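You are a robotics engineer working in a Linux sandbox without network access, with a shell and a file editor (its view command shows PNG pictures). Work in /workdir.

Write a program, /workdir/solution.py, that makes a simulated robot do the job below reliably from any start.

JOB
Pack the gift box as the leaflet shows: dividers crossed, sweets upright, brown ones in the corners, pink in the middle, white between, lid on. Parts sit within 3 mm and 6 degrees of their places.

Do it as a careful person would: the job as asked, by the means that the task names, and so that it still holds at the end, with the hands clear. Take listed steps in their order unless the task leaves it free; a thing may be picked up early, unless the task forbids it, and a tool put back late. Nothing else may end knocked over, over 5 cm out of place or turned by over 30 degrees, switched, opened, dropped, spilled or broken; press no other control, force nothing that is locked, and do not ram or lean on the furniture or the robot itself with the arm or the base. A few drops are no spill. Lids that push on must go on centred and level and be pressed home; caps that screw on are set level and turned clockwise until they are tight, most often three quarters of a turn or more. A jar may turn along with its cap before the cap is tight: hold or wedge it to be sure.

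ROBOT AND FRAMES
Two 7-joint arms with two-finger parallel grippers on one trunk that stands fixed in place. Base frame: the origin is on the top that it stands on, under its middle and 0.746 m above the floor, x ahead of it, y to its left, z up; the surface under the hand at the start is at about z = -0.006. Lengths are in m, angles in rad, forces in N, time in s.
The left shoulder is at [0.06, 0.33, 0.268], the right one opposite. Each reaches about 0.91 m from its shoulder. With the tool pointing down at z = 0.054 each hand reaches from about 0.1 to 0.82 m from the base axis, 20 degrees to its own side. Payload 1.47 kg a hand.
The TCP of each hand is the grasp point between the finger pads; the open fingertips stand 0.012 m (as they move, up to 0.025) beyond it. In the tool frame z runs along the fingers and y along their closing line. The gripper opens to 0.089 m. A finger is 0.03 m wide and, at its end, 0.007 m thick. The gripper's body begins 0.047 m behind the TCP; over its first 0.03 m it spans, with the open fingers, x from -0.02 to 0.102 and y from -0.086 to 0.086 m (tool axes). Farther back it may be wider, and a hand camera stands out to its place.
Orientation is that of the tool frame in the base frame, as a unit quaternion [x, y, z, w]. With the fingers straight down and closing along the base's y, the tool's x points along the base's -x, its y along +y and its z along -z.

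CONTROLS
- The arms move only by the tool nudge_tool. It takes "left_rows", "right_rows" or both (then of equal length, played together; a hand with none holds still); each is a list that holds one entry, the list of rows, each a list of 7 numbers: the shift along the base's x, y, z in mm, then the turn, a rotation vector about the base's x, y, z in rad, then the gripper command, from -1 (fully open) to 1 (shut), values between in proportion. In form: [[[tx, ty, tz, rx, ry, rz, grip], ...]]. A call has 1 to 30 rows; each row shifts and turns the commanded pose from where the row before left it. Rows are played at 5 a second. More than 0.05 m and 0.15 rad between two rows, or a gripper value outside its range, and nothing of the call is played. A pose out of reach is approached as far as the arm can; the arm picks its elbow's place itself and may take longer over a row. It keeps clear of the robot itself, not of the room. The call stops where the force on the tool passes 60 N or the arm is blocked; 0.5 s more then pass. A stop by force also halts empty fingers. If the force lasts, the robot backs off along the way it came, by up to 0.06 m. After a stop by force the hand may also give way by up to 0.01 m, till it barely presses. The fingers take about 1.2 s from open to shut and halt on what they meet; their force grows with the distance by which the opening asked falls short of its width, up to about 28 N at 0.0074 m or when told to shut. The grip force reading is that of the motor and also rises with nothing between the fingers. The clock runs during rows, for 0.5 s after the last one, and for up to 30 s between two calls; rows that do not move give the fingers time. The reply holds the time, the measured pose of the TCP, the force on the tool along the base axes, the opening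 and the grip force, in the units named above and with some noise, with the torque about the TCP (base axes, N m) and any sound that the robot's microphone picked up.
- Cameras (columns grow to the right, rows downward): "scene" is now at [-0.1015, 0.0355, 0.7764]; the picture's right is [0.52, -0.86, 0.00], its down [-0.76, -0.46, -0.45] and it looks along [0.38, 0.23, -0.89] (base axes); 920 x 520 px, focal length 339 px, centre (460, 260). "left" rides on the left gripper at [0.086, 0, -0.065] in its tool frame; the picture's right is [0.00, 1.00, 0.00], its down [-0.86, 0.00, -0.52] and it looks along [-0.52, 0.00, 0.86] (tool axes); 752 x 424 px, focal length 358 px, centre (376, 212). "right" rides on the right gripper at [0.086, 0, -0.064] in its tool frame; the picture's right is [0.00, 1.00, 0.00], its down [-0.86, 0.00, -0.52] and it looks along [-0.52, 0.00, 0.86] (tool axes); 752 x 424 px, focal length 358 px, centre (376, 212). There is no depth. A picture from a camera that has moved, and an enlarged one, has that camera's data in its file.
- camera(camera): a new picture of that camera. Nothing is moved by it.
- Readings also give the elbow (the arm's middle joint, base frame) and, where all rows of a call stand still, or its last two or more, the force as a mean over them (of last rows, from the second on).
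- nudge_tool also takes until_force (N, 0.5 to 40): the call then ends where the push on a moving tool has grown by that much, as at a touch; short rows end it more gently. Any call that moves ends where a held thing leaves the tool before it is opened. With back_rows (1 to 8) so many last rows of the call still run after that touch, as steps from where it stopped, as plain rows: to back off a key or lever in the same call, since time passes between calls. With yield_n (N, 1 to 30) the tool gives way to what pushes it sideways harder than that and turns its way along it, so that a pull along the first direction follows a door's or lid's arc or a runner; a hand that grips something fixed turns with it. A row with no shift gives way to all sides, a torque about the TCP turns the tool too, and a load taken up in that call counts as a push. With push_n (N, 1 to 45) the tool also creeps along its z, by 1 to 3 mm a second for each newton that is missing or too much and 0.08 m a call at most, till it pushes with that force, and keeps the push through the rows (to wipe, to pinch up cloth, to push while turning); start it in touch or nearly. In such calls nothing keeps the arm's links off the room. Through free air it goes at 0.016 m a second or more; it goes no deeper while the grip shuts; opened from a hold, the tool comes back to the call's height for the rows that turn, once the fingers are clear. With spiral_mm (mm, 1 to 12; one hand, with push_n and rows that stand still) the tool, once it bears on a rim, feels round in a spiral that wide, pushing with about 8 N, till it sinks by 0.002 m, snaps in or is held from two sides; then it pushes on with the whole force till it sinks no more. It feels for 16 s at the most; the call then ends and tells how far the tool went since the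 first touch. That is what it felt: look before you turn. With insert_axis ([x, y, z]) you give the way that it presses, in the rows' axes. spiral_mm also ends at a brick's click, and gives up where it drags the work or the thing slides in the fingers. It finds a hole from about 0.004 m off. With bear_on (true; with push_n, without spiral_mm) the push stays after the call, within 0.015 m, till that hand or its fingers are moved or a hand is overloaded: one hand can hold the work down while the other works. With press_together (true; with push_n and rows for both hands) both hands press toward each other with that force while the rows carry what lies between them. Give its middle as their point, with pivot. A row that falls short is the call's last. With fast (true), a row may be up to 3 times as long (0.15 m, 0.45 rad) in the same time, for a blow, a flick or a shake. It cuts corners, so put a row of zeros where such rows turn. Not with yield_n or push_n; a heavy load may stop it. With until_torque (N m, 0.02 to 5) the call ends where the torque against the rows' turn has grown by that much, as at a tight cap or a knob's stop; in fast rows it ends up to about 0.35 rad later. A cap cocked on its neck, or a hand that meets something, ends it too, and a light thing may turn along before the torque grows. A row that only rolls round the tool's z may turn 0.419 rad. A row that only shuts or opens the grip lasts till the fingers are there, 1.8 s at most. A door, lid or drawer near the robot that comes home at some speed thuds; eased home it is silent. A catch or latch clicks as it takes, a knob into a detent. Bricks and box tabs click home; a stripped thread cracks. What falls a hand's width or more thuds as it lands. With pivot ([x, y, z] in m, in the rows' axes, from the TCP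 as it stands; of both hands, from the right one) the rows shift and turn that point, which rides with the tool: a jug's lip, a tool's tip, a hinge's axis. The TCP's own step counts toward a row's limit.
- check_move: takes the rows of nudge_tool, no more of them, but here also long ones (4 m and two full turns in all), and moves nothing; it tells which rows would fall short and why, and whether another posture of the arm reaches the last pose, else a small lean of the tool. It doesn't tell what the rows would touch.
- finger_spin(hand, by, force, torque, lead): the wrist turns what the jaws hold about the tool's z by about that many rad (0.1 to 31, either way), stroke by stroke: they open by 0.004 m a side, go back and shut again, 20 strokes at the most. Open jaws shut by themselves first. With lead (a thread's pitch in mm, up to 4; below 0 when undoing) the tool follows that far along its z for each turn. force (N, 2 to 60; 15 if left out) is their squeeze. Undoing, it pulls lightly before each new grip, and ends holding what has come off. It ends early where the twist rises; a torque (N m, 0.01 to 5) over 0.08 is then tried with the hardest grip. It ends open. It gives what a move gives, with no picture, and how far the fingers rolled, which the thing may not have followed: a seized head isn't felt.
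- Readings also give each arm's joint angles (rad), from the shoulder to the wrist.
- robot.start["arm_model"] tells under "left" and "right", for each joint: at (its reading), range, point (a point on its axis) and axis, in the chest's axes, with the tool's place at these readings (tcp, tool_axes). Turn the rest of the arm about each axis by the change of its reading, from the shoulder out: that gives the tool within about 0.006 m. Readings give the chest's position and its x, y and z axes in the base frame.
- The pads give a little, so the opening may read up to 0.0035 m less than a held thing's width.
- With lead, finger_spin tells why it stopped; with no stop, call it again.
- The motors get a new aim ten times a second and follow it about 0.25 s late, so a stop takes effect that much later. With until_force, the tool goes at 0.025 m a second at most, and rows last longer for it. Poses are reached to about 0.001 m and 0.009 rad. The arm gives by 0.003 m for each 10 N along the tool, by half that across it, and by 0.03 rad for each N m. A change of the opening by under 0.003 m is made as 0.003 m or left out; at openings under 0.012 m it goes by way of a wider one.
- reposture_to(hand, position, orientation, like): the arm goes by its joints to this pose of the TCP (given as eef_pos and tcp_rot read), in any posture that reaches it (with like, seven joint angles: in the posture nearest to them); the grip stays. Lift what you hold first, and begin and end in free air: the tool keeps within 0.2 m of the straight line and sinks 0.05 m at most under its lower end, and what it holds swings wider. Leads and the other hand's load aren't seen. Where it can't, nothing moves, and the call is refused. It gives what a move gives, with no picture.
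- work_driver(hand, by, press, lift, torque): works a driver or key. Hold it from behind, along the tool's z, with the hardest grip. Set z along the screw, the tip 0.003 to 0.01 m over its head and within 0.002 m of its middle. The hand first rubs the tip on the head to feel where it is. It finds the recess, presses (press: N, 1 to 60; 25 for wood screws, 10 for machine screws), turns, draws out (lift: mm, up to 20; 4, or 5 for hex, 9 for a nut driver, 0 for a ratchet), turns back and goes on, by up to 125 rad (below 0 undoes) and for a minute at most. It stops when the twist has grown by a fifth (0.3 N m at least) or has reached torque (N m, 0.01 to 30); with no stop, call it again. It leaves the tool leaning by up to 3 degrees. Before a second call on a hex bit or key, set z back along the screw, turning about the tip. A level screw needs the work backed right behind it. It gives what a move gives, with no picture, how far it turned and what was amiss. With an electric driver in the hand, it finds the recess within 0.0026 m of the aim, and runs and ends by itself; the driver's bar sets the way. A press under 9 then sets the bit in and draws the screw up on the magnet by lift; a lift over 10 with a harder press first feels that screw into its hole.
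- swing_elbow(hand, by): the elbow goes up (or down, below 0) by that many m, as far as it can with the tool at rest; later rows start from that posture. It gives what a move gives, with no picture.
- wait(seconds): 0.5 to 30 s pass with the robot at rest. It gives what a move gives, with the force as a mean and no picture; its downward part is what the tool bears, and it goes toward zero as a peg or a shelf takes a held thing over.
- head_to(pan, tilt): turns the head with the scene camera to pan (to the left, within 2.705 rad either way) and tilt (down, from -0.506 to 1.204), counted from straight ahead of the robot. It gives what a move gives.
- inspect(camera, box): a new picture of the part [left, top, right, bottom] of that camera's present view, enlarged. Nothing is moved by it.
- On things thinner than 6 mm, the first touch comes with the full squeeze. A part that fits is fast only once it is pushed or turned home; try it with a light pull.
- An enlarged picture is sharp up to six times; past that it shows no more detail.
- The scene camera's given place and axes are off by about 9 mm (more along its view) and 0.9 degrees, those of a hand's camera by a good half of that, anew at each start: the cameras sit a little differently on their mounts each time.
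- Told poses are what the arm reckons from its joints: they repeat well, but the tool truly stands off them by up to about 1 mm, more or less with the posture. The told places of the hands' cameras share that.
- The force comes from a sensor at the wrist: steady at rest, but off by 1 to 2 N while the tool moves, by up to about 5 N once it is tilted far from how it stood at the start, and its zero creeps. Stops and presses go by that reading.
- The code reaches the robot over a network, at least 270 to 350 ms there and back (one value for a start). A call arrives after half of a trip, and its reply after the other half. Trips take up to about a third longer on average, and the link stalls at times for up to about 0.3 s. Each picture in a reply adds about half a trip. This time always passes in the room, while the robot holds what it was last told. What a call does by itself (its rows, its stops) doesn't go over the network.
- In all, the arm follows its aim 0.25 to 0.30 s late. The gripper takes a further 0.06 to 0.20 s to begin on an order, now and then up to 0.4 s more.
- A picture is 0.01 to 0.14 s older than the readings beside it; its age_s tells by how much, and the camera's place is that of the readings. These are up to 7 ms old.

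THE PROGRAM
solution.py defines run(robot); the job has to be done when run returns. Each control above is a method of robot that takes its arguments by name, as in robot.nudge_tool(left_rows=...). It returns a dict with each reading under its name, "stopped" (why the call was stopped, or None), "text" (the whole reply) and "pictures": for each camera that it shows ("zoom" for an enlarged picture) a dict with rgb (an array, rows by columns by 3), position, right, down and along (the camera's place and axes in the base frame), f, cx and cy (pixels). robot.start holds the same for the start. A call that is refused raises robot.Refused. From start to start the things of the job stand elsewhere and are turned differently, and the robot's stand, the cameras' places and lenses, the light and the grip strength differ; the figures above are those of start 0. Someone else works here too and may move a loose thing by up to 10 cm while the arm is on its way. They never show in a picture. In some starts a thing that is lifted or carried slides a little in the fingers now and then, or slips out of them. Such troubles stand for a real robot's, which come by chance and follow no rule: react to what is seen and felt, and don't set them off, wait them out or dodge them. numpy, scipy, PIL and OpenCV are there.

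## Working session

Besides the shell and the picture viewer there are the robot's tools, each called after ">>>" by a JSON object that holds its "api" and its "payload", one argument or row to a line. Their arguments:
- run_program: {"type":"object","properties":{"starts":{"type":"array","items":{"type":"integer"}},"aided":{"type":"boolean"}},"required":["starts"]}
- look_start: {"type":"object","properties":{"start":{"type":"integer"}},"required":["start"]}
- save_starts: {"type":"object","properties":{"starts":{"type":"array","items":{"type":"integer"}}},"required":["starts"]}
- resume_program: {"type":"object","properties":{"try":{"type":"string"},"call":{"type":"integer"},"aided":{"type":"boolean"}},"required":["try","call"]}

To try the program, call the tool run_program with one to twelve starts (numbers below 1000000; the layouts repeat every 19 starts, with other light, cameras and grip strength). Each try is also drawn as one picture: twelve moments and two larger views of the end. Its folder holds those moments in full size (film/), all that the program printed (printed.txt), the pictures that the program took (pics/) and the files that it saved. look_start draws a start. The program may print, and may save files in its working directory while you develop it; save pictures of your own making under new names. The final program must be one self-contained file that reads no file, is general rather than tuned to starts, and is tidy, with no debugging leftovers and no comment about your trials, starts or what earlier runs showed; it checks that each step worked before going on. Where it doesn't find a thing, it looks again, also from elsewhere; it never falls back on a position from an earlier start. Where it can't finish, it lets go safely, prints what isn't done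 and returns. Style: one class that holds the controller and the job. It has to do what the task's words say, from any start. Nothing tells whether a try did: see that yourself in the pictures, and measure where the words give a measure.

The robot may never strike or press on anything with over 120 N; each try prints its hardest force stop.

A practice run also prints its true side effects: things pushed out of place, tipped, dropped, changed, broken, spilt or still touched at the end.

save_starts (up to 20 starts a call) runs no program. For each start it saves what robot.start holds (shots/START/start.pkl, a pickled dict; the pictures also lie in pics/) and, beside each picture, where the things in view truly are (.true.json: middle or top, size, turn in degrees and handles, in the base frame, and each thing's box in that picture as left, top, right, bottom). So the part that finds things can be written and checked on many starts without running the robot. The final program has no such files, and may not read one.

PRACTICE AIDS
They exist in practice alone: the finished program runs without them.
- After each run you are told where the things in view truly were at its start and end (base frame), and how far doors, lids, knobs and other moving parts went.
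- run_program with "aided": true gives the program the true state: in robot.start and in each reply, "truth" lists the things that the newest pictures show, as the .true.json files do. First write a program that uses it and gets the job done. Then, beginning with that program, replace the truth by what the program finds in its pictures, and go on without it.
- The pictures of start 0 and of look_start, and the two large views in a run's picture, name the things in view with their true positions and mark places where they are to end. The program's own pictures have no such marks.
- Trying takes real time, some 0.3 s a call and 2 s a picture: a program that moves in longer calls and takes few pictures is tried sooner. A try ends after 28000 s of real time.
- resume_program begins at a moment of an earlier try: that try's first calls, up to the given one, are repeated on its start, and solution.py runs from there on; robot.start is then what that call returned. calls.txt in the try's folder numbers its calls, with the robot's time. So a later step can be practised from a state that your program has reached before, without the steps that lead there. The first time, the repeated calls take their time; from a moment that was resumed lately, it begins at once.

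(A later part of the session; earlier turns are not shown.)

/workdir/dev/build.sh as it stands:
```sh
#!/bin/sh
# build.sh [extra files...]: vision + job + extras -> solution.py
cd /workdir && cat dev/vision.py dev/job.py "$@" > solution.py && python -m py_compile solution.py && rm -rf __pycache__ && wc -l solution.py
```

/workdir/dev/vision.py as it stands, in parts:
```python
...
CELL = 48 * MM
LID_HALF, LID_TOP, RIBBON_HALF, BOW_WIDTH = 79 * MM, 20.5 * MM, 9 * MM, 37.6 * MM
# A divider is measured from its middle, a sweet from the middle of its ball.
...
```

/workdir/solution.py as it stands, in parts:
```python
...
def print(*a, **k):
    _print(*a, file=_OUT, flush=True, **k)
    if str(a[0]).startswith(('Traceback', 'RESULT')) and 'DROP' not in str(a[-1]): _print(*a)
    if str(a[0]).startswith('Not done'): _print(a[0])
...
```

```bash
cd /workdir; grep -A42 'pack_sweet \[(0, 0)' runs/089_start318/debug.txt | cut -c1-150; sed -n '/^19[5-9] /p;/^2[01][0-9] /p' runs/089_start318/calls.txt | cut -c1-140; for d in runs/070_* runs/082_* runs/084_* runs/089_*; do echo $d $(grep -A30 'pack_sweet \[(0, 0)' $d/debug.txt | grep -o 'jaw 25.2 -> .*\|jaw 2[0-9.]*/[0-9.]*' | tr '\n' ' '); done
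```

```text
>> pack_sweet [(0, 0)] call 188 t 406.6
   look 33 call 191 scene sightings
  plan right [338.1, -326.7, 13.5, -60.0, 0.0, 0.0] [-0.0, 0.0, -11.5, 0.0, 0.0, 0.0] [0.0, 0.0, 20.6, 0.0, 0.0, 0.0]
   look 34 call 194 right approach
  plan right [341.3, -324.1, 13.5, -60.0, 0.0, 0.0] [-0.0, 0.0, -11.5, 0.0, 0.0, 0.0] [0.0, 0.0, 20.6, 0.0, 0.0, 0.0]
   look 35 call 197 right approach
>> take [] call 197 t 424.4
    settle [-0.3, 0.1, 0.4, -0.3, 0.0, 0.3] jaw 43.6/0.0
    jaw 25.2 -> 26.8/3.3
>> line_up [] call 201 t 435.8
   look 36 call 204 right line_up
    fit measure_box BOX [340.5, -8.8, -7.4, -4.9, 0.0, 0.0] d [-1.1, -0.0, 0.0, 0.0, 0.0, 0.0] 0.78
    settle [0.2, -0.1, 0.1, 0.0, -0.1, -0.1] jaw 26.8/2.3
   look 37 call 207 right line_up
    fit measure_box BOX [340.5, -8.8, -7.3, -4.9, 0.0, 0.0] d [0.1, -0.1, 0.1, 0.0, 0.0, 0.0] 0.84
    settle [0.1, -0.1, 0.2, -0.0, -0.1, -0.1] jaw 26.8/2.9
    jaw 35.0 -> 35.2/0.0
    jaw 24.5 -> 24.0/0.1
    jaw 32.0 -> 32.0/0.1
   look 38 call 214 right pack_sweet
    fit measure_box BOX [340.5, -8.8, -7.3, -4.9, 0.0, 0.0] d [-0.1, -0.0, 0.1, -0.0, 0.0, 0.0] 0.86
  OFFSET pack_sweet (0, 0) [1.1 0.5] hand [1.1 0.5]
>> centre_sweet [(0, 0)] call 214 t 457.8
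   TRUTH no truth
>> pack_sweet [(0, 1)] call 214 t 457.8
   look 39 call 217 scene sightings
  plan right [386.0, -207.5, 13.5, 90.0, 0.0, 0.0] [-0.0, 0.0, -11.5, 180.0, 0.0, 0.0] [0.0, 48.0, 20.6, 90.0, 0.0, 0.0]
   look 40 call 220 right approach
  plan right [391.6, -206.4, 13.5, 90.0, 0.0, 0.0] [-0.0, 0.0, -11.5, 180.0, 0.0, 0.0] [0.0, 48.0, 20.6, 90.0, 0.0, 0.0]
   look 41 call 223 right approach
>> take [] call 223 t 477.3
    settle [0.8, 0.4, 0.7, -0.2, -0.2, 0.1] jaw 44.0/0.0
    jaw 27.0 -> 31.2/13.0
>> line_up [] call 230 t 492.4
   look 42 call 233 right line_up
    fit measure_box BOX [340.4, -9.7, -7.0, -4.9, 0.0, 0.0] d [-0.1, -0.8, 0.4, -0.0, 0.0, 0.0] 0.77
    settle [-0.3, 0.2, -0.1, 0.1, -0.1, 0.3] jaw 31.2/13.5
   look 43 call 238 right line_up
    fit measure_box BOX [340.3, -9.8, -7.0, -4.9, 0.0, 0.0] d [-0.1, -0.1, 0.4, 0.0, 0.0, 0.0] 0.78
    settle [-0.3, 0.4, 0.4, 0.1, -0.1, 0.3] jaw 31.2/13.4
    jaw 35.0 -> 34.8/0.1
    jaw 24.5 -> 25.2/0.2
    jaw 32.0 -> 32.0/0.1
195 423.0 s check_move
196 424.4 s nudge_tool
197 424.7 s camera
198 426.9 s nudge_tool
199 431.1 s nudge_tool
200 433.8 s nudge_tool
201 435.8 s nudge_tool
202 438.1 s nudge_tool
203 441.3 s nudge_tool
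204 441.6 s camera
205 443.5 s nudge_tool
206 445.0 s nudge_tool
207 445.3 s camera
208 449.0 s nudge_tool
209 450.5 s nudge_tool
210 452.3 s nudge_tool
211 454.0 s nudge_tool
212 455.8 s nudge_tool
213 457.8 s nudge_tool
214 458.1 s camera
215 460.5 s nudge_tool
216 467.3 s nudge_tool
217 467.6 s inspect
218 469.5 s check_move
219 474.1 s nudge_tool
runs/070_start192 jaw 25.2 -> 27.4/4.0 jaw 27.4/4.2 jaw 27.4/3.6
runs/070_start194 jaw 25.2 -> 27.1/4.8 jaw 27.1/3.5 jaw 27.1/3.9
runs/070_start195 jaw 25.2 -> 27.7/4.7 jaw 27.4/4.0 jaw 27.4/4.1
runs/070_start197 jaw 25.2 -> 30.3/7.8
runs/070_start198 jaw 25.2 -> 30.4/11.3
runs/070_start199 jaw 25.2 -> 30.1/8.0
runs/070_start200 jaw 25.2 -> 27.2/4.4 jaw 27.2/3.5 jaw 27.2/4.4
runs/070_start201 jaw 25.2 -> 29.3/8.3 jaw 29.3/8.2 jaw 29.3/8.1 jaw 24.8/0.1
runs/070_start202 jaw 25.2 -> 30.8/10.8
runs/070_start205 jaw 25.2 -> 27.6/4.8 jaw 27.6/5.1 jaw 27.6/4.8
runs/070_start206 jaw 25.2 -> 29.2/8.1 jaw 29.2/8.3 jaw 29.2/8.4
runs/070_start207 jaw 25.2 -> 24.8/0.1 jaw 25.2 -> 29.2/8.6 jaw 29.2/8.8 jaw 29.2/8.7
runs/082_start209 jaw 25.2 -> 29.2/12.3 jaw 29.2/11.7 jaw 29.2/12.3
runs/082_start210 jaw 25.2 -> 29.7/12.9 jaw 29.7/13.0 jaw 29.7/12.9
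runs/082_start212 jaw 25.2 -> 28.8/7.9 jaw 28.8/7.9 jaw 28.8/7.9
runs/082_start215 jaw 25.2 -> 28.8/7.5 jaw 28.8/7.1 jaw 28.8/7.5
runs/082_start222 jaw 25.2 -> 28.4/6.4 jaw 28.4/6.2 jaw 28.4/6.5
runs/082_start223 jaw 25.2 -> 28.4/6.5 jaw 28.1/6.8 jaw 28.1/6.2
runs/082_start227 jaw 25.2 -> 28.1/9.0 jaw 28.1/8.8 jaw 28.1/8.5
runs/082_start229 jaw 25.2 -> 29.7/12.7 jaw 29.7/13.5 jaw 29.7/13.2
runs/082_start231 jaw 25.2 -> 29.9/10.8 jaw 29.9/11.4 jaw 29.9/11.3
runs/082_start237 jaw 25.2 -> 27.9/5.0 jaw 27.9/5.2 jaw 27.9/5.3
runs/082_start241 jaw 25.2 -> 28.1/5.8 jaw 28.1/5.8 jaw 28.1/5.7
runs/082_start242 jaw 25.2 -> 29.5/9.1 jaw 29.5/9.5 jaw 29.5/9.9
runs/084_start300 jaw 25.2 -> 27.8/4.3 jaw 27.4/4.4 jaw 27.4/4.6
runs/084_start301 jaw 25.2 -> 29.5/13.1 jaw 29.5/12.7 jaw 29.5/13.1
runs/084_start302 jaw 25.2 -> 28.4/6.7 jaw 28.4/6.7 jaw 28.4/6.8
runs/084_start304 jaw 25.2 -> 27.1/4.7 jaw 27.1/4.2 jaw 27.1/3.7
runs/084_start306 jaw 25.2 -> 27.7/5.6 jaw 27.7/5.2 jaw 27.7/5.4
runs/084_start308 jaw 25.2 -> 28.5/8.9 jaw 28.5/8.3 jaw 28.5/8.5
runs/084_start309 jaw 25.2 -> 29.7/13.1 jaw 29.7/13.2 jaw 29.7/13.4
runs/084_start310 jaw 25.2 -> 29.0/8.8 jaw 29.0/9.2 jaw 29.0/8.7
runs/084_start311 jaw 25.2 -> 30.5/10.9
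runs/084_start312 jaw 25.2 -> 30.8/15.8
runs/084_start314 jaw 25.2 -> 27.5/4.4 jaw 27.5/4.9 jaw 27.5/4.4
runs/084_start315 jaw 25.2 -> 28.8/10.0 jaw 28.8/9.8 jaw 28.8/9.4
runs/089_start317 jaw 25.2 -> 29.9/11.0 jaw 29.7/10.8 jaw 29.7/10.8
runs/089_start318 jaw 25.2 -> 26.8/3.3 jaw 26.8/2.3 jaw 26.8/2.9
runs/089_start320 jaw 25.2 -> 28.8/11.3 jaw 28.8/11.4 jaw 28.8/10.8
runs/089_start322 jaw 25.2 -> 29.7/14.3 jaw 29.7/13.9 jaw 29.7/13.8
runs/089_start324 jaw 25.2 -> 28.4/8.8 jaw 28.4/8.6 jaw 28.4/8.2
runs/089_start325 jaw 25.2 -> 28.0/3.8 jaw 28.0/3.7 jaw 28.0/3.6
runs/089_start326 jaw 25.2 -> 28.5/5.0 jaw 28.5/5.7 jaw 28.5/5.2
runs/089_start329 jaw 25.2 -> 26.9/4.3 jaw 26.9/4.5 jaw 26.9/3.9
runs/089_start330 jaw 25.2 -> 30.0/10.7
runs/089_start332
runs/089_start335 jaw 25.2 -> 30.4/13.2
runs/089_start339 jaw 25.2 -> 27.5/3.5 jaw 27.5/4.1 jaw 27.3/3.6
```

```bash
cd /workdir && printf 'def run(robot):\n    robot.head_to(pan=2.7, tilt=-.5)\n' > solution.py
```

```text
(no output)
```

>>> {"api": "resume_program", "payload": {
  "try": "089_start318",
  "call": 209
}}

```text
start 318: the program ran to its end; ended at 454 s after 1 calls; force stops 0; side effects: sweet strawberry1 broken; sweet strawberry1 is still touched; picture: runs/093_start318/film.png
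truly, at the start (base frame, m): 
truly, at the end (base frame, m): gift box middle [0.341, -0.009, 0.013], turned -95.0 degrees; gold divider middle [0.317, -0.007, 0.008], turned -95.0 degrees; gold divider middle [0.365, -0.011, 0.008], turned -95.0 degrees; gold divider middle [0.343, 0.015, 0.008], turned -5.0 degrees; gold divider middle [0.338, -0.033, 0.008], turned -5.0 degrees; chocolate sweet middle [0.333, -0.181, 0.012], turned -97.0 degrees; coconut sweet middle [0.308, -0.24, 0.012], turned -50.0 degrees; coconut sweet middle [0.392, -0.206, 0.012], turned 44.0 degrees; coconut sweet middle [0.367, -0.265, 0.012], turned 91.0 degrees; strawberry sweet middle [0.341, -0.009, 0.03], turned -167.0 degrees; gift box lid middle [0.302, 0.385, 0.013], turned 142.0 degrees; slotted board middle [0.232, 0.174, 0.0], turned -78.0 degrees; steel sweet tray middle [0.308, -0.24, -0.003], turned -113.0 degrees; leaflet middle [0.571, -0.136, 0.125], turned -94.0 degrees
```

>>> {"api": "resume_program", "payload": {
  "try": "089_start318",
  "call": 200
}}

```text
start 318: the program ran to its end; ended at 437 s after 1 calls; force stops 0; side effects: sweet strawberry1 broken; sweet strawberry1 is still touched; picture: runs/094_start318/film.png
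truly, at the start (base frame, m): 
truly, at the end (base frame, m): gift box middle [0.341, -0.009, 0.013], turned -95.0 degrees; chocolate sweet middle [0.333, -0.181, 0.012], turned -97.0 degrees; coconut sweet middle [0.308, -0.24, 0.012], turned -50.0 degrees; coconut sweet middle [0.283, -0.299, 0.012], turned -3.0 degrees; coconut sweet middle [0.392, -0.206, 0.012], turned 44.0 degrees; coconut sweet middle [0.367, -0.265, 0.012], turned 91.0 degrees; strawberry sweet middle [0.342, -0.324, 0.012], turned 138.0 degrees; gift box lid middle [0.302, 0.385, 0.013], turned 142.0 degrees; steel sweet tray middle [0.308, -0.24, -0.003], turned -113.0 degrees; leaflet middle [0.571, -0.136, 0.125], turned -94.0 degrees
```

```bash
cd /workdir && cat dev/p0.py dev/p1.py dev/p2.py
```

```text
def _to_pink(j):
    h = 'right'
    j.begin(); j.find_box()
    for _ in range(3):
        if j.trouble_with(j.calibrate, h) is None: break
        if j.box_lost: j.find_box()
    j.lens['left'] = np.zeros(7); st = j.strain; j.strain = lambda hand, p: st(hand, p) + 9 * (hand == 'left')
    for _ in range(3):
        try:
            sweet, _ = j.next_sweet('pink')
            plan = j.approach(sweet, lambda view, near: j.loose_sweets(view, (*near, 0.055), sweet[2], 'pink'),
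                      lambda pose: ways_round(pose, 12, [(0, pose_of())], [place_in((0, 0))], 44 * MM)); break
        except RuntimeError: pass
    j.settle(h, raised(plan.thing, .02)); print('AT', j.robot.n, plan.thing.tolist(), j.table)
    return plan
def _rd(j, h='right'): return '%.1f/%.1f%s' % (j.opening(h) * 1000, j.readings[h + '_grasp_force'], '!' if j.readings['stopped'] else '')
def _carry(j, p, out, h='right'):
    a = j.aim[h].copy()
    for dz in (.015, .05): j.drive(h, raised(a, dz), .004 if dz < .02 else .012); out.append(_rd(j))
    j.drive(h, a + pose_of(0, .1, .05), .035); j.robot.wait(seconds=15); j.drive(h, raised(a, .05), .035); out.append(_rd(j))
    j.drive(h, raised(a, .003), .008); out.append(_rd(j))
def _finish(j, h='right'):
    j.set_jaw(h, .04); j.rise(h); j.enlarged(h, j.look(h), raised(j.aim[h], -.055))
    print('SIZE', [(t['size'], t['tilt']) for t in _LOG[-2]['truth'] or [] if t['name'][:4] == 'stra'])
    j.park(h); j.robot.head_to(pan=2.7, tilt=-.5)
def _main(j):
    h = 'right'; plan = _to_pink(j); p = plan.thing; out = []
    j.settle(h, raised(p, .005 - FOOT_BELOW))
    j.set_jaw(h, .025); out.append(_rd(j))
    _carry(j, p, out); print('RESULT', *out); _finish(j)
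def _main(j):
    h = 'right'; plan = _to_pink(j); p = plan.thing; out = []
    j.settle(h, raised(p, -CUP_DEPTH)); j.set_jaw(h, SOFT.hold); out.append(_rd(j))
    _carry(j, p, out); j.set_jaw(h, .035); out.append('|')
    for k in range(3):
        j.rise(h); j.jaw[h] = .032
        f = j.loose_sweets(j.look(h), (*p[:2], .03), p[2], 'pink')
        if not f: break
        q = np.r_[f[0][:2], p[2:]]; out.append('[%.1f %.1f]' % tuple(within(p, q[:3])[:2] * 1000))
        s = raised(q, .0069); j.settle(h, raised(s, .016)); j.feel(h, s)
        j.set_jaw(h, _ASK); out.append(_rd(j))
        p = joined(q, pose_of(0, .004 * (-1) ** k)); j.settle(h, raised(p, .0079)); out.append(_rd(j))
        j.set_jaw(h, .032)
    j.rise(h); f = j.loose_sweets(j.look(h), (*p[:2], .03), p[2], 'pink')
    if f: out.append('[%.1f %.1f]' % tuple(within(p, f[0][:3])[:2] * 1000))
    print('RESULT', *out); j.park(h); j.robot.head_to(pan=2.7, tilt=-.5)
_ASK = .0225
```

```bash
cd /workdir; dev/build.sh && awk 'length>120{print FILENAME": "FNR": "length}' solution.py; python - <<'EOF'
import ast,re
src=open('solution.py').read(); t=ast.parse(src)
names=set()
for n in ast.walk(t):
    if isinstance(n,(ast.FunctionDef,ast.ClassDef)): names.add(n.name)
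for n in t.body:
    if isinstance(n,ast.Assign):
        for x in ast.walk(n.targets[0]):
            if isinstance(x,ast.Name): names.add(x.id)
    if isinstance(n,(ast.Import,ast.ImportFrom)):
        for a in n.names: names.add(a.asname or a.name)
print([n for n in names if len(re.findall(r'\b'+n+r'\b',src))<2])
for f in ast.walk(t):
    if isinstance(f,ast.FunctionDef):
        st={x.id for x in ast.walk(f) if isinstance(x,ast.Name) and isinstance(x.ctx,ast.Store)}|{a.arg for a in f.args.args}
        ld={x.id for x in ast.walk(f) if isinstance(x,ast.Name) and isinstance(x.ctx,ast.Load)}
        if st-ld-{'_','self'}: print(f.name,st-ld)
print([(s,s%19) for s in range(400,420)])
EOF
```

```text
1656 solution.py
['BOW_WIDTH', '__init__']
[(400, 1), (401, 2), (402, 3), (403, 4), (404, 5), (405, 6), (406, 7), (407, 8), (408, 9), (409, 10), (410, 11), (411, 12), (412, 13), (413, 14), (414, 15), (415, 16), (416, 17), (417, 18), (418, 0), (419, 1)]
```

```bash
cd /workdir && sed -i 's/^LID_HALF, LID_TOP, RIBBON_HALF, BOW_WIDTH = 79 \* MM, 20.5 \* MM, 9 \* MM, 37.6 \* MM/LID_HALF, LID_TOP, RIBBON_HALF = 79 * MM, 20.5 * MM, 9 * MM/' dev/vision.py && dev/build.sh && grep -n BOW_WIDTH solution.py; cp solution.py dev/clean_095.py
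```

```text
1656 solution.py
```

>>> {"api": "run_program", "payload": {
  "starts": [400,401,402,403,404,405,406,407,408,409,410,411]
}}

```text
start 400: the program ran to its end; ended at 1078 s after 571 calls; force stops 0; side effects: none; picture: runs/095_start400/film.png
truly, at the start (base frame, m): 
truly, at the end (base frame, m): gift box middle [0.365, 0.046, 0.016], turned -4.0 degrees; gold divider middle [0.341, 0.047, 0.011], turned -95.0 degrees; gold divider middle [0.389, 0.044, 0.011], turned -95.0 degrees; gold divider middle [0.367, 0.069, 0.011], turned 176.0 degrees; chocolate sweet middle [0.322, 0.096, 0.015], turned 102.0 degrees; chocolate sweet middle [0.416, 0.089, 0.015], turned -91.0 degrees; coconut sweet middle [0.369, 0.093, 0.015], turned -67.0 degrees; coconut sweet middle [0.413, 0.041, 0.015], turned 86.0 degrees; strawberry sweet middle [0.365, 0.047, 0.015], turned 179.0 degrees; gift box lid middle [0.365, 0.045, 0.04], turned 86.0 degrees; spiked wheel middle [0.334, -0.941, 0.003], turned -21.0 degrees

start 401: the program ran to its end; ended at 1257 s after 639 calls; force stops 0; side effects: none; picture: runs/095_start401/film.png
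truly, at the start (base frame, m): gift box middle [0.273, 0.125, 0.015], turned -86.0 degrees; gold divider middle [0.183, 0.309, 0.012], turned -78.0 degrees; gold divider middle [0.227, 0.318, 0.012], turned -78.0 degrees; gold divider middle [0.271, 0.328, 0.012], turned -78.0 degrees; gold divider middle [0.315, 0.338, 0.012], turned -78.0 degrees; chocolate sweet middle [0.229, -0.139, 0.015], turned -176.0 degrees; chocolate sweet middle [0.269, -0.189, 0.015], turned -129.0 degrees; chocolate sweet middle [0.31, -0.238, 0.015], turned -82.0 degrees; chocolate sweet middle [0.278, -0.099, 0.015], turned -35.0 degrees; coconut sweet middle [0.319, -0.148, 0.015], turned 12.0 degrees; coconut sweet middle [0.359, -0.198, 0.015], turned 59.0 degrees; coconut sweet middle [0.328, -0.058, 0.015], turned 106.0 degrees; coconut sweet middle [0.368, -0.108, 0.015], turned 153.0 degrees; strawberry sweet middle [0.409, -0.157, 0.015], turned -160.0 degrees; leaflet middle [0.564, 0.249, 0.128], turned -82.0 degrees; slotted board middle [0.249, 0.323, 0.003], turned -78.0 degrees
truly, at the end (base frame, m): gift box middle [0.272, 0.126, 0.015], turned -87.0 degrees; gold divider middle [0.248, 0.125, 0.01], turned -87.0 degrees; gold divider middle [0.296, 0.127, 0.01], turned -87.0 degrees; gold divider middle [0.271, 0.15, 0.01], turned 3.0 degrees; chocolate sweet middle [0.318, 0.177, 0.015], turned -126.0 degrees; chocolate sweet middle [0.223, 0.171, 0.015], turned -93.0 degrees; coconut sweet middle [0.32, 0.128, 0.015], turned 16.0 degrees; coconut sweet middle [0.224, 0.123, 0.015], turned 62.0 degrees; coconut sweet middle [0.268, 0.173, 0.015], turned 19.0 degrees; strawberry sweet middle [0.273, 0.127, 0.015], turned -159.0 degrees; gift box lid middle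 [0.271, 0.126, 0.04], turned 4.0 degrees; spiked wheel middle [0.356, -0.876, 0.002], turned -16.0 degrees; slotted board middle [0.249, 0.323, 0.003], turned -78.0 degrees

start 402: the program ran to its end; ended at 1137 s after 600 calls; force stops 0; side effects: none; picture: runs/095_start402/film.png
truly, at the start (base frame, m): 
truly, at the end (base frame, m): gift box middle [0.367, 0.0, 0.018], turned 101.0 degrees; gold divider middle [0.344, -0.005, 0.013], turned -79.0 degrees; gold divider middle [0.391, 0.004, 0.013], turned -79.0 degrees; gold divider middle [0.362, 0.023, 0.013], turned -169.0 degrees; chocolate sweet middle [0.405, 0.056, 0.018], turned -169.0 degrees; chocolate sweet middle [0.312, 0.037, 0.018], turned 179.0 degrees; coconut sweet middle [0.359, 0.046, 0.018], turned -56.0 degrees; coconut sweet middle [0.413, 0.009, 0.018], turned 117.0 degrees; strawberry sweet middle [0.367, 0.0, 0.018], turned 101.0 degrees; gift box lid middle [0.367, -0.001, 0.043], turned -79.0 degrees; birthday candle middle [0.211, 0.987, 0.043], turned -84.0 degrees

start 403: the program ran to its end; ended at 1061 s after 535 calls; force stops 0; side effects: none; picture: runs/095_start403/film.png
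truly, at the start (base frame, m): gift box middle [0.355, 0.027, 0.011], turned -81.0 degrees; gold divider middle [0.211, 0.264, 0.008], turned -105.0 degrees; gold divider middle [0.255, 0.252, 0.008], turned -105.0 degrees; gold divider middle [0.298, 0.24, 0.008], turned -105.0 degrees; gold divider middle [0.341, 0.228, 0.008], turned -105.0 degrees; chocolate sweet middle [0.206, -0.134, 0.011], turned 146.0 degrees; chocolate sweet middle [0.207, -0.198, 0.011], turned -167.0 degrees; chocolate sweet middle [0.208, -0.262, 0.011], turned -120.0 degrees; chocolate sweet middle [0.27, -0.134, 0.011], turned -73.0 degrees; coconut sweet middle [0.271, -0.198, 0.011], turned -26.0 degrees; coconut sweet middle [0.272, -0.262, 0.011], turned 21.0 degrees; coconut sweet middle [0.334, -0.133, 0.011], turned 68.0 degrees; coconut sweet middle [0.335, -0.197, 0.011], turned 115.0 degrees; strawberry sweet middle [0.336, -0.261, 0.011], turned 162.0 degrees; gift box lid middle [0.374, 0.439, 0.011], turned -89.0 degrees; leaflet middle [0.592, -0.012, 0.124], turned -96.0 degrees
truly, at the end (base frame, m): gift box middle [0.354, 0.027, 0.011], turned -80.0 degrees; gold divider middle [0.331, 0.023, 0.006], turned -80.0 degrees; gold divider middle [0.378, 0.031, 0.006], turned -80.0 degrees; gold divider middle [0.35, 0.051, 0.006], turned -170.0 degrees; chocolate sweet middle [0.299, 0.066, 0.011], turned 159.0 degrees; chocolate sweet middle [0.393, 0.083, 0.011], turned -36.0 degrees; coconut sweet middle [0.307, 0.019, 0.011], turned -15.0 degrees; coconut sweet middle [0.401, 0.035, 0.011], turned 27.0 degrees; coconut sweet middle [0.347, 0.074, 0.011], turned 93.0 degrees; strawberry sweet middle [0.354, 0.028, 0.011], turned -154.0 degrees; gift box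 lid middle [0.354, 0.027, 0.035], turned -171.0 degrees; spiked wheel middle [0.347, -0.949, -0.002], turned -21.0 degrees

start 404: the program ran to its end; ended at 1141 s after 597 calls; force stops 0; side effects: none; picture: runs/095_start404/film.png
truly, at the start (base frame, m): gift box middle [0.308, 0.05, 0.019], turned -94.0 degrees; gold divider middle [0.34, 0.218, 0.016], turned -70.0 degrees; gold divider middle [0.382, 0.233, 0.016], turned -70.0 degrees; gold divider middle [0.424, 0.249, 0.016], turned -70.0 degrees; gold divider middle [0.466, 0.264, 0.016], turned -70.0 degrees; chocolate sweet middle [0.199, -0.195, 0.019], turned 159.0 degrees; chocolate sweet middle [0.215, -0.257, 0.019], turned -154.0 degrees; chocolate sweet middle [0.23, -0.319, 0.019], turned -107.0 degrees; chocolate sweet middle [0.261, -0.179, 0.019], turned -60.0 degrees; coconut sweet middle [0.277, -0.241, 0.019], turned -13.0 degrees; coconut sweet middle [0.292, -0.303, 0.019], turned 34.0 degrees; coconut sweet middle [0.323, -0.164, 0.019], turned 81.0 degrees; coconut sweet middle [0.339, -0.226, 0.019], turned 128.0 degrees; strawberry sweet middle [0.354, -0.288, 0.019], turned 175.0 degrees; gift box lid middle [0.463, 0.485, 0.02], turned -20.0 degrees; leaflet middle [0.578, -0.094, 0.132], turned -89.0 degrees
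truly, at the end (base frame, m): gift box middle [0.309, 0.049, 0.019], turned -94.0 degrees; gold divider middle [0.285, 0.051, 0.014], turned -94.0 degrees; gold divider middle [0.333, 0.048, 0.014], turned -94.0 degrees; gold divider middle [0.31, 0.073, 0.014], turned -4.0 degrees; chocolate sweet middle [0.361, 0.094, 0.019], turned -19.0 degrees; coconut sweet middle [0.313, 0.097, 0.019], turned -78.0 degrees; coconut sweet middle [0.356, 0.045, 0.019], turned 125.0 degrees; strawberry sweet middle [0.309, 0.05, 0.019], turned 173.0 degrees; gift box lid middle [0.309, 0.049, 0.044], turned -3.0 degrees; spiked wheel middle [0.196, -0.952, 0.006], turned -27.0 degrees

start 405: the program ran to its end; ended at 1257 s after 629 calls; force stops 0; side effects: none; picture: runs/095_start405/film.png
truly, at the start (base frame, m): gift box middle [0.271, 0.011, 0.019], turned -106.0 degrees; gold divider middle [0.191, 0.21, 0.016], turned -93.0 degrees; gold divider middle [0.236, 0.208, 0.016], turned -93.0 degrees; gold divider middle [0.281, 0.205, 0.016], turned -93.0 degrees; gold divider middle [0.326, 0.202, 0.016], turned -93.0 degrees; chocolate sweet middle [0.19, -0.175, 0.019], turned 148.0 degrees; chocolate sweet middle [0.194, -0.239, 0.019], turned -165.0 degrees; chocolate sweet middle [0.197, -0.303, 0.019], turned -118.0 degrees; chocolate sweet middle [0.254, -0.172, 0.019], turned -71.0 degrees; coconut sweet middle [0.258, -0.235, 0.019], turned -24.0 degrees; coconut sweet middle [0.261, -0.299, 0.019], turned 23.0 degrees; coconut sweet middle [0.318, -0.168, 0.019], turned 70.0 degrees; coconut sweet middle [0.322, -0.232, 0.019], turned 117.0 degrees; strawberry sweet middle [0.325, -0.296, 0.019], turned 164.0 degrees;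 gift box lid middle [0.325, 0.459, 0.02], turned -175.0 degrees; leaflet middle [0.553, -0.078, 0.132], turned -83.0 degrees
truly, at the end (base frame, m): gift box middle [0.271, 0.01, 0.019], turned -107.0 degrees; gold divider middle [0.248, 0.017, 0.014], turned -107.0 degrees; gold divider middle [0.294, 0.003, 0.014], turned -107.0 degrees; gold divider middle [0.278, 0.033, 0.014], turned -17.0 degrees; gold divider middle [0.263, -0.013, 0.014], turned -17.0 degrees; chocolate sweet middle [0.331, 0.042, 0.019], turned 174.0 degrees; chocolate sweet middle [0.24, 0.07, 0.019], turned -47.0 degrees; coconut sweet middle [0.284, 0.054, 0.019], turned -40.0 degrees; coconut sweet middle [0.317, -0.005, 0.019], turned 128.0 degrees; strawberry sweet middle [0.272, 0.009, 0.019], turned 179.0 degrees; gift box lid middle [0.27, 0.011, 0.044], turned -107.0 degrees; spiked wheel middle [0.345, -0.979, 0.006], turned -18.0 degrees

start 406: the program ran to its end; ended at 1354 s after 707 calls; force stops 0; side effects: none; picture: runs/095_start406/film.png
truly, at the start (base frame, m): gift box middle [0.276, 0.042, 0.015], turned -93.0 degrees; gold divider middle [0.129, 0.207, 0.012], turned -87.0 degrees; gold divider middle [0.174, 0.21, 0.012], turned -87.0 degrees; gold divider middle [0.219, 0.213, 0.012], turned -87.0 degrees; gold divider middle [0.264, 0.215, 0.012], turned -87.0 degrees; chocolate sweet middle [0.291, -0.117, 0.015], turned 135.0 degrees; chocolate sweet middle [0.281, -0.18, 0.015], turned -178.0 degrees; chocolate sweet middle [0.27, -0.243, 0.015], turned -131.0 degrees; chocolate sweet middle [0.355, -0.128, 0.015], turned -84.0 degrees; coconut sweet middle [0.344, -0.191, 0.015], turned -37.0 degrees; coconut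 sweet middle [0.333, -0.254, 0.015], turned 10.0 degrees; coconut sweet middle [0.418, -0.138, 0.015], turned 57.0 degrees; coconut sweet middle [0.407, -0.202, 0.015], turned 104.0 degrees; strawberry sweet middle [0.396, -0.265, 0.015], turned 151.0 degrees; gift box lid middle [0.308, 0.442, 0.016], turned 39.0 degrees; leaflet middle [0.578, 0.069, 0.128], turned -83.0 degrees
truly, at the end (base frame, m): gift box middle [0.276, 0.042, 0.015], turned -93.0 degrees; gold divider middle [0.252, 0.043, 0.01], turned -93.0 degrees; gold divider middle [0.3, 0.041, 0.01], turned -93.0 degrees; gold divider middle [0.277, 0.066, 0.01], turned -3.0 degrees; chocolate sweet middle [0.326, 0.087, 0.015], turned 177.0 degrees; coconut sweet middle [0.278, 0.089, 0.015], turned -80.0 degrees; coconut sweet middle [0.323, 0.039, 0.015], turned 82.0 degrees; strawberry sweet middle [0.276, 0.043, 0.015], turned 177.0 degrees; gift box lid middle [0.276, 0.042, 0.04], turned -2.0 degrees; spiked wheel middle [0.382, -0.932, 0.002], turned -16.0 degrees

start 407: the program ran to its end; ended at 1210 s after 602 calls; force stops 0; side effects: none; picture: runs/095_start407/film.png
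truly, at the start (base frame, m): gift box middle [0.31, 0.015, 0.014], turned -123.0 degrees; gold divider middle [0.198, 0.238, 0.011], turned -100.0 degrees; gold divider middle [0.242, 0.23, 0.011], turned -100.0 degrees; gold divider middle [0.286, 0.222, 0.011], turned -100.0 degrees; gold divider middle [0.331, 0.214, 0.011], turned -100.0 degrees; chocolate sweet middle [0.225, -0.159, 0.014], turned 130.0 degrees; chocolate sweet middle [0.209, -0.221, 0.014], turned 177.0 degrees; chocolate sweet middle [0.193, -0.283, 0.014], turned -136.0 degrees; chocolate sweet middle [0.287, -0.176, 0.014], turned -89.0 degrees; coconut sweet middle [0.271, -0.237, 0.014], turned -42.0 degrees; coconut sweet middle [0.255, -0.299, 0.014], turned 5.0 degrees; coconut sweet middle [0.349, -0.192, 0.014], turned 52.0 degrees; coconut sweet middle [0.333, -0.254, 0.014], turned 99.0 degrees; strawberry sweet middle [0.317, -0.316, 0.014], turned 146.0 degrees; gift box lid middle [0.273, 0.494, 0.015], turned 88.0 degrees; leaflet middle [0.528, -0.09, 0.127], turned -94.0 degrees
truly, at the end (base frame, m): gift box middle [0.237, 0.02, 0.014], turned -123.0 degrees; gold divider middle [0.217, 0.033, 0.009], turned -123.0 degrees; gold divider middle [0.257, 0.007, 0.009], turned -123.0 degrees; gold divider middle [0.251, 0.04, 0.009], turned -33.0 degrees; gold divider middle [0.224, 0.0, 0.009], turned -33.0 degrees; chocolate sweet middle [0.25, -0.047, 0.014], turned -174.0 degrees; chocolate sweet middle [0.304, 0.035, 0.014], turned -46.0 degrees; coconut sweet middle [0.264, 0.06, 0.014], turned 6.0 degrees; coconut sweet middle [0.278, -0.007, 0.014], turned -23.0 degrees; strawberry sweet middle [0.237, 0.02, 0.014], turned 169.0 degrees; gift box lid middle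 [0.238, 0.019, 0.039], turned 147.0 degrees; sugar rose middle [0.201, 0.994, 0.024], turned 115.0 degrees; spiked wheel middle [0.139, -0.978, 0.001], turned -27.0 degrees

start 408: the program ran to its end; ended at 1121 s after 572 calls; force stops 0; side effects: sweet strawberry1 broken; picture: runs/095_start408/film.png
truly, at the start (base frame, m): 
truly, at the end (base frame, m): gift box middle [0.303, 0.02, 0.013], turned -73.0 degrees; gold divider middle [0.28, 0.013, 0.008], turned -73.0 degrees; gold divider middle [0.326, 0.027, 0.008], turned -73.0 degrees; gold divider middle [0.296, 0.043, 0.008], turned -163.0 degrees; chocolate sweet middle [0.335, 0.08, 0.013], turned -118.0 degrees; coconut sweet middle [0.291, 0.065, 0.013], turned -56.0 degrees; coconut sweet middle [0.35, 0.033, 0.013], turned 67.0 degrees; strawberry sweet middle [0.304, 0.019, 0.013], turned 108.0 degrees; gift box lid middle [0.304, 0.02, 0.038], turned 17.0 degrees; spiked wheel middle [0.309, -0.961, 0.0], turned -23.0 degrees

start 409: the program ran to its end; ended at 1154 s after 552 calls; force stops 0; side effects: none; picture: runs/095_start409/film.png
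truly, at the start (base frame, m): gift box middle [0.35, 0.005, 0.014], turned -83.0 degrees; gold divider middle [0.127, 0.187, 0.011], turned -90.0 degrees; gold divider middle [0.172, 0.187, 0.011], turned -90.0 degrees; gold divider middle [0.217, 0.187, 0.011], turned -90.0 degrees; gold divider middle [0.262, 0.186, 0.011], turned -90.0 degrees; chocolate sweet middle [0.269, -0.158, 0.013], turned 125.0 degrees; chocolate sweet middle [0.248, -0.218, 0.013], turned 172.0 degrees; chocolate sweet middle [0.227, -0.278, 0.013], turned -141.0 degrees; chocolate sweet middle [0.33, -0.179, 0.013], turned -94.0 degrees; coconut sweet middle [0.308, -0.239, 0.013], turned -47.0 degrees; coconut sweet middle [0.287, -0.3, 0.013], turned 0.0 degrees; coconut sweet middle [0.39, -0.2, 0.013], turned 47.0 degrees; coconut sweet middle [0.369, -0.261, 0.013], turned 94.0 degrees; strawberry sweet middle [0.347, -0.321, 0.013], turned 141.0 degrees; gift box lid middle [0.261, 0.41, 0.014], turned -179.0 degrees; leaflet middle [0.584, -0.036, 0.126], turned -92.0 degrees
truly, at the end (base frame, m): gift box middle [0.255, 0.004, 0.014], turned -82.0 degrees; gold divider middle [0.279, 0.007, 0.009], turned -82.0 degrees; gold divider middle [0.252, 0.027, 0.009], turned -172.0 degrees; chocolate sweet middle [0.295, 0.057, 0.013], turned -177.0 degrees; coconut sweet middle [0.302, 0.011, 0.013], turned -7.0 degrees; coconut sweet middle [0.248, 0.05, 0.013], turned 23.0 degrees; strawberry sweet middle [0.255, 0.003, 0.013], turned 86.0 degrees; gift box lid middle [0.255, 0.002, 0.038], turned 98.0 degrees; sugar rose middle [0.233, 0.999, 0.023], turned 117.0 degrees

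start 410: the program ran to its end; ended at 1036 s after 574 calls; force stops 0; side effects: none; picture: runs/095_start410/film.png
truly, at the start (base frame, m): gift box middle [0.401, 0.03, 0.012], turned -92.0 degrees; gold divider middle [0.28, 0.204, 0.009], turned -85.0 degrees; gold divider middle [0.325, 0.208, 0.009], turned -85.0 degrees; gold divider middle [0.369, 0.212, 0.009], turned -85.0 degrees; gold divider middle [0.414, 0.216, 0.009], turned -85.0 degrees; chocolate sweet middle [0.203, -0.156, 0.011], turned 157.0 degrees; chocolate sweet middle [0.216, -0.218, 0.011], turned -156.0 degrees; chocolate sweet middle [0.23, -0.281, 0.011], turned -109.0 degrees; chocolate sweet middle [0.265, -0.142, 0.011], turned -62.0 degrees; coconut sweet middle [0.279, -0.205, 0.011], turned -15.0 degrees; coconut sweet middle [0.292, -0.267, 0.011], turned 32.0 degrees; coconut sweet middle [0.328, -0.129, 0.011], turned 79.0 degrees; coconut sweet middle [0.341, -0.191, 0.011], turned 126.0 degrees; strawberry sweet middle [0.355, -0.254, 0.011], turned 173.0 degrees; gift box lid middle [0.428, 0.399, 0.012], turned 169.0 degrees; leaflet middle [0.646, 0.064, 0.124], turned -77.0 degrees
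truly, at the end (base frame, m): gift box middle [0.404, 0.029, 0.012], turned -91.0 degrees; gold divider middle [0.38, 0.029, 0.007], turned -91.0 degrees; gold divider middle [0.428, 0.028, 0.007], turned -91.0 degrees; gold divider middle [0.404, 0.053, 0.007], turned -1.0 degrees; chocolate sweet middle [0.453, 0.077, 0.011], turned -157.0 degrees; chocolate sweet middle [0.356, 0.078, 0.011], turned -26.0 degrees; coconut sweet middle [0.405, 0.076, 0.011], turned 14.0 degrees; coconut sweet middle [0.451, 0.028, 0.011], turned 131.0 degrees; strawberry sweet middle [0.404, 0.028, 0.011], turned -161.0 degrees; gift box lid middle [0.403, 0.029, 0.036], turned 89.0 degrees; sugar rose middle [0.177, 1.005, 0.021], turned 123.0 degrees; spiked wheel middle [0.398, -0.956, -0.001], turned -19.0 degrees

start 411: the program ran to its end; ended at 1119 s after 592 calls; force stops 0; side effects: none; picture: runs/095_start411/film.png
truly, at the start (base frame, m): gift box middle [0.326, 0.062, 0.02], turned 85.0 degrees; gold divider middle [0.253, 0.282, 0.017], turned -101.0 degrees; gold divider middle [0.297, 0.273, 0.017], turned -101.0 degrees; gold divider middle [0.341, 0.265, 0.017], turned -101.0 degrees; gold divider middle [0.385, 0.257, 0.017], turned -101.0 degrees; chocolate sweet middle [0.325, -0.101, 0.019], turned 112.0 degrees; chocolate sweet middle [0.291, -0.155, 0.019], turned 159.0 degrees; chocolate sweet middle [0.256, -0.208, 0.019], turned -154.0 degrees; chocolate sweet middle [0.379, -0.136, 0.019], turned -107.0 degrees; coconut sweet middle [0.344, -0.189, 0.019], turned -60.0 degrees; coconut sweet middle [0.31, -0.243, 0.019], turned -13.0 degrees; coconut sweet middle [0.433, -0.17, 0.019], turned 34.0 degrees; coconut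 sweet middle [0.398, -0.224, 0.019], turned 81.0 degrees; strawberry sweet middle [0.363, -0.278, 0.019], turned 128.0 degrees; gift box lid middle [0.37, 0.448, 0.02], turned -91.0 degrees; steel sweet tray middle [0.344, -0.189, 0.004], turned -123.0 degrees
truly, at the end (base frame, m): gift box middle [0.326, 0.062, 0.02], turned 84.0 degrees; gold divider middle [0.303, 0.065, 0.015], turned -95.0 degrees; gold divider middle [0.35, 0.06, 0.015], turned -95.0 degrees; gold divider middle [0.329, 0.086, 0.015], turned 174.0 degrees; chocolate sweet middle [0.283, 0.114, 0.019], turned 90.0 degrees; chocolate sweet middle [0.378, 0.106, 0.019], turned -163.0 degrees; coconut sweet middle [0.331, 0.11, 0.019], turned -64.0 degrees; coconut sweet middle [0.373, 0.058, 0.019], turned 11.0 degrees; strawberry sweet middle [0.325, 0.063, 0.019], turned 154.0 degrees; gift box lid middle [0.327, 0.062, 0.044], turned -95.0 degrees; spiked wheel middle [0.289, -0.917, 0.007], turned -24.0 degrees
```

```bash
cd /workdir; for r in 071 063 040 041 042 019 020; do echo "== $r"; for d in runs/${r}_*; do echo ${d#runs/} $(grep RESULT $d/debug.txt | grep -v trouble | cut -c7-230 | head -1); done; done; ls runs/095_start408; cat runs/095_start408/printed.txt
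```

```text
== 071
071_start18 26.6/5.1 26.6/4.6 26.6/4.2 26.6/4.1 26.6/4.1 | [1.9 -0.2] 22.7/0.2 22.7/0.2 [0.2 -2.7] 22.0/0.3 22.0/0.1 [1.0 0.7] 22.7/0.1 22.7/0.3 [0.9 -1.6]
071_start201 29.3/8.1 29.3/8.4 29.3/8.9 29.3/8.3 29.3/7.8 | [0.4 -0.1] 23.1/0.6 23.1/0.6 [-0.0 -0.0] 23.1/1.7 23.1/1.8 [-0.2 -0.4] 23.1/1.0 23.1/0.4 [0.4 -0.7]
071_start22 28.3/7.3 28.3/6.9 28.3/6.5 28.3/6.2 28.3/7.2 | [1.2 0.1] 22.4/0.0 22.4/0.2 [-0.0 -0.0] 22.4/0.1 22.4/0.1 [-0.3 1.0] 22.4/0.2 22.4/0.1 [0.2 -0.6]
071_start3 27.9/5.5 27.9/5.9 27.9/6.0 27.9/5.7 27.9/6.0 | [1.2 1.6] 22.8/0.0 22.8/0.1 [-0.0 -0.0] 22.8/0.1 22.8/0.1 [0.5 0.3] 23.1/0.4 22.8/0.0 [0.3 -0.4]
071_start37 27.1/3.7 27.1/3.5 27.1/3.7 27.1/4.1 27.1/4.2 | [2.3 0.6] 22.4/0.0 22.4/0.0 [0.4 -0.5] 22.4/0.0 22.4/0.2 [-0.3 1.0] 22.4/0.2 22.4/0.0 [0.2 -0.9]
071_start41 27.8/4.4 27.4/4.2 27.4/4.7 27.4/3.6 27.4/4.4 | [1.5 0.5] 22.6/0.4 22.6/0.1 [-0.1 0.1] 22.9/0.6 22.6/0.1 [0.2 0.9] 22.6/0.5 22.6/0.1 [-0.5 0.4]
071_start47 27.2/5.3 27.2/6.0 27.2/6.3 27.2/5.7 27.2/5.5 | [-0.0 -0.3] 22.4/0.5 22.4/0.1 [0.7 0.2] 22.4/0.0 22.4/0.1 [0.1 1.6] 22.4/0.0 22.4/0.1 [0.6 -1.1]
071_start60 27.6/5.0 27.6/4.5 27.6/4.7 27.6/4.7 27.6/4.9 | [1.8 0.1] 22.9/0.6 22.9/0.1 [-0.3 0.1] 22.9/0.2 22.9/0.0 [0.3 0.4] 22.9/0.0 22.9/0.1 [-0.0 -0.0]
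071_start79 28.1/5.0 28.1/5.5 28.1/5.0 28.1/5.1 28.1/4.8 | [2.0 0.4] 22.8/0.0 22.8/0.0 [0.1 -0.4] 22.8/0.0 22.8/0.0 [-0.3 1.0] 22.8/0.0 22.8/0.0 [-0.2 -0.5]
== 063
063_start104 27.5/4.7 27.2/4.5 27.2/4.3 27.2/4.3 27.2/4.6
063_start108 28.9/10.0 28.9/9.6 28.9/9.8 28.9/9.5 28.9/9.7
063_start109 29.6/11.0 29.6/10.8 29.6/11.2 29.6/10.8 29.6/10.8
063_start113 29.7/9.6 29.7/9.2 29.7/9.3 29.7/10.1 29.7/9.6
063_start14 30.0/10.3 30.0/10.5 30.0/11.1 30.0/10.7 30.0/9.7
063_start28 30.1/10.3 30.1/11.3 30.1/10.9 30.1/10.9 30.1/11.1
063_start33 25.3/0.0 25.3/0.0 25.3/0.1 25.3/0.1 25.3/0.0
063_start37 27.1/3.8 27.1/3.6 27.1/4.4 27.1/4.3 27.1/3.9
063_start47 27.6/6.4 27.2/6.0 27.2/6.2 27.2/6.1 27.2/5.0
063_start70 28.8/8.2 28.8/7.6 28.8/8.1 28.8/7.1 28.8/7.5
063_start96 29.5/12.8 29.5/12.1 29.5/12.2 29.5/12.4 29.5/12.8
063_start98 29.1/9.2 29.1/9.4 29.1/9.1 29.1/9.3 29.1/9.5
== 040
040_start3 2 a28.8/3.6 a27.9/5.2 a28.5/4.1
040_start33 0 a29.1/1.2! KICK 29.1/1.2!
040_start37 0 a26.7/0.1! KICK 26.7/0.1!
040_start41 2 a28.9/3.6 a28.5/3.3 a28.1/2.9
040_start47 0 a26.8/0.1! KICK 26.8/0.1!
040_start60 2 a29.1/3.5 a28.8/4.6 a28.8/3.4
040_start79 2 a29.3/4.5 a29.3/4.8 a28.9/4.3
== 041
041_start3 2 a25.5/5.2 a25.5/4.8 a25.5/5.6
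041_start33 0 a22.4/0.1 KICK 23.0/0.0!
041_start37 2 a24.8/3.2 a24.4/2.2 a24.4/2.8
041_start41 2 a25.5/4.3 a25.5/4.2 a24.4/3.3
041_start47 2 a25.2/3.8 a25.2/5.2 a25.2/4.2
041_start60 2 a26.0/5.5 a25.7/5.1 a26.0/5.0
041_start79 2 a25.8/5.5 a25.8/5.8 a25.8/5.1
== 042
042_start3 2 a27.6/5.6 a26.7/5.1 a27.3/4.7
042_start33 1 a27.5/3.8 a25.3/0.1! KICK 25.3/0.1!
042_start37 1 a27.1/4.3 a26.7/3.1! KICK 26.7/3.1!
042_start41 2 a26.6/3.8 a27.8/4.1 a27.4/4.2
042_start47 1 a27.6/6.0 a25.6/0.0! KICK 25.6/0.0!
042_start60 2 a27.6/5.1 a27.9/4.0 a27.6/4.9
042_start79 2 a28.1/5.2 a27.4/4.4 a28.1/4.3
== 019
019_start13
019_start14
019_start22
019_start28
019_start3
019_start32
019_start33
019_start37
019_start41
019_start47
019_start52
019_start9
== 020
020_start22
020_start3
020_start33
020_start37
020_start41
020_start47
020_start51
020_start60
020_start66
020_start70
020_start71
020_start79
calls.txt
film
film.png
pics
printed.txt
solution.py
```

```bash
cd /workdir && cmp solution.py dev/clean_095.py && grep -n 'inspect' runs/095_start408/calls.txt | head -8; sed -n '/^1[89][0-9] /p;/^2[01][0-9] /p' runs/095_start408/calls.txt | awk '{printf "%s:%s:%s ", $1,$2,substr($4,1,3)}'; echo; grep -v '^   look' runs/063_start33/debug.txt | tail -14 | cut -c1-160; awk '{printf "%s:%s:%s ", $1,$2,substr($4,1,3)}' runs/063_start33/calls.txt | cut -c300-700
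```

```text
8:8 18.5 s inspect
33:33 87.1 s inspect
144:144 283.6 s inspect
227:227 453.9 s inspect
260:260 525.1 s inspect
341:341 675.7 s inspect
345:345 681.0 s inspect
395:395 774.7 s inspect
180:350.7:cam 181:353.4:nud 182:354.9:nud 183:356.4:nud 184:360.4:nud 185:362.5:nud 186:364.7:nud 187:365.1:cam 188:367.5:nud 189:370.6:nud 190:370.9:cam 191:372.8:nud 192:373.1:cam 193:374.8:nud 194:376.3:nud 195:377.8:nud 196:379.2:nud 197:380.6:nud 198:385.4:nud 199:386.9:nud 200:388.4:nud 201:389.9:nud 202:391.4:nud 203:394.9:nud 204:396.6:nud 205:399.1:nud 206:400.6:nud 207:400.9:cam 208:402.7:nud 209:404.6:nud 210:406.1:nud 211:409.4:nud 212:412.4:nud 213:419.2:nud 214:420.3:nud 215:427.9:nud 216:429.6:nud 217:429.9:cam 218:432.4:nud 219:434.3:nud 
>> calibrate ['right'] call 8 t 18.1
    lens [-5.4, 2.4, 3.3, 0.5, -0.4, -0.3] -0.0005 [341.5, -8.9, -6.6, 85.0, 0.0, 0.0] True
  plan right [352.5, -307.0, 14.3, 300.0, 0.0, 0.0] [0.0, 0.0, 0.0, 0.0, 0.0, 0.0] [0.0, 0.0, 20.6, 0.0, 0.0, 0.0]
  plan right [342.0, -325.0, 14.3, 300.0, 0.0, 0.0] [0.0, 0.0, 0.0, 0.0, 0.0, 0.0] [0.0, 0.0, 20.6, 0.0, 0.0, 0.0]
    settle [-0.2, 0.5, -0.2, -0.1, 0.2, -0.1] jaw 44.2/0.0
AT 30 [0.34222819959393896, -0.3250638884759575, 0.014340493520124217, 5.235987755982988, 0.0, 0.0] -0.006559506479875784
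    settle [0.4, 0.2, -0.0, -0.1, 0.2, -0.1] jaw 44.2/0.1
   STOPPED call 33 stopped in row 3 (right hand): the held thing left the tool; the commanded pose is now the measured one
    jaw 25.0 -> 25.3/0.0
RESULT 25.3/0.0 25.3/0.0 25.3/0.1 25.3/0.1 25.3/0.0
    jaw 40.0 -> 40.0/0.1
SIZE []
END t 110.7 calls 47
27:61.4:nud 28:63.0:nud 29:64.5:nud 30:66.0:nud 31:68.0:nud 32:69.4:nud 33:71.9:nud 34:73.4:nud 35:75.5:nud 36:77.4:nud 37:79.2:nud 38:95.0:wai 39:96.9:nud 40:99.5:nud 41:101.3:nud 42:103.9:nud 43:104.2:cam 44:104.8:ins 45:107.0:nud 46:110.7:nud 47:113.7:hea 
```

```bash
cd /workdir && sed -n '/^22[6-9] /p;/^2[345][0-9] /p' runs/095_start408/calls.txt | awk '{printf "%s:%s:%s ", $1,$2,substr($4,1,3)}'; cat > dev/pk.py <<'EOF'
# pk.py "ask,ask,..." [pure] [wait]: write a raw closing experiment into solution.py
import sys
seq=[float(x) for x in sys.argv[1].split(',')]; pure='pure' in sys.argv; w=[float(a[1:]) for a in sys.argv[2:] if a[0]=='w']
open('solution.py','w').write('''
def run(robot):
    s = robot.start; h = min(('left', 'right'), key=lambda h: abs(s[h + '_eef_pos'][2]))
    g = lambda mm: 1 - 2 * mm / 88.8
    out = []
    def go(rows):
        r = robot.nudge_tool(**{h + '_rows': [rows]}); note(r)
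    def note(r): out.append('%%.1f:%%.1f/%%.1f%%s' %% (r['time_s'] - s['time_s'], r[h + '_opening'] * 1000, r[h + '_grasp_force'], '!' if r['stopped'] else ''))
    for w in %r: robot.wait(seconds=w)
    go([[0, 0, %r * (-1) ** k, 0, 0, 0, g(a)] for k, a in enumerate(%r)])
    for _ in range(3): note(robot.wait(seconds=.5))
    go([[0, 0, 4, 0, 0, 0, g(%r)]] * 6); note(robot.wait(seconds=15))
    print(*out)
    go([[0, 0, 30, 0, 0, 0, g(%r)]] * 6 + [[0, -30 if h == 'right' else 30, 0, 0, 0, 0, g(%r)]] * 14)
    robot.head_to(pan=2.7, tilt=-.5)
''' % (w, 0 if pure else .4, seq, seq[-1], seq[-1], seq[-1]))
EOF
python dev/pk.py 34.2,31.2,28.2,25.1
```

```text
226:453.6:nud 227:453.9:ins 228:456.3:che 229:462.4:nud 230:462.8:cam 231:463.6:che 232:465.7:nud 233:466.0:cam 234:468.3:nud 235:469.8:nud 236:471.3:nud 237:472.9:nud 238:477.2:nud 239:479.6:nud 240:481.6:nud 241:483.9:nud 242:490.8:nud 243:494.1:nud 244:494.4:cam 245:496.4:nud 246:497.9:nud 247:499.4:nud 248:500.9:nud 249:501.2:cam 250:505.0:nud 251:506.5:nud 252:508.1:nud 253:510.0:nud 254:511.6:nud 255:513.7:nud 256:514.0:cam 257:516.4:nud 258:523.3:nud 259:524.8:nud 
```

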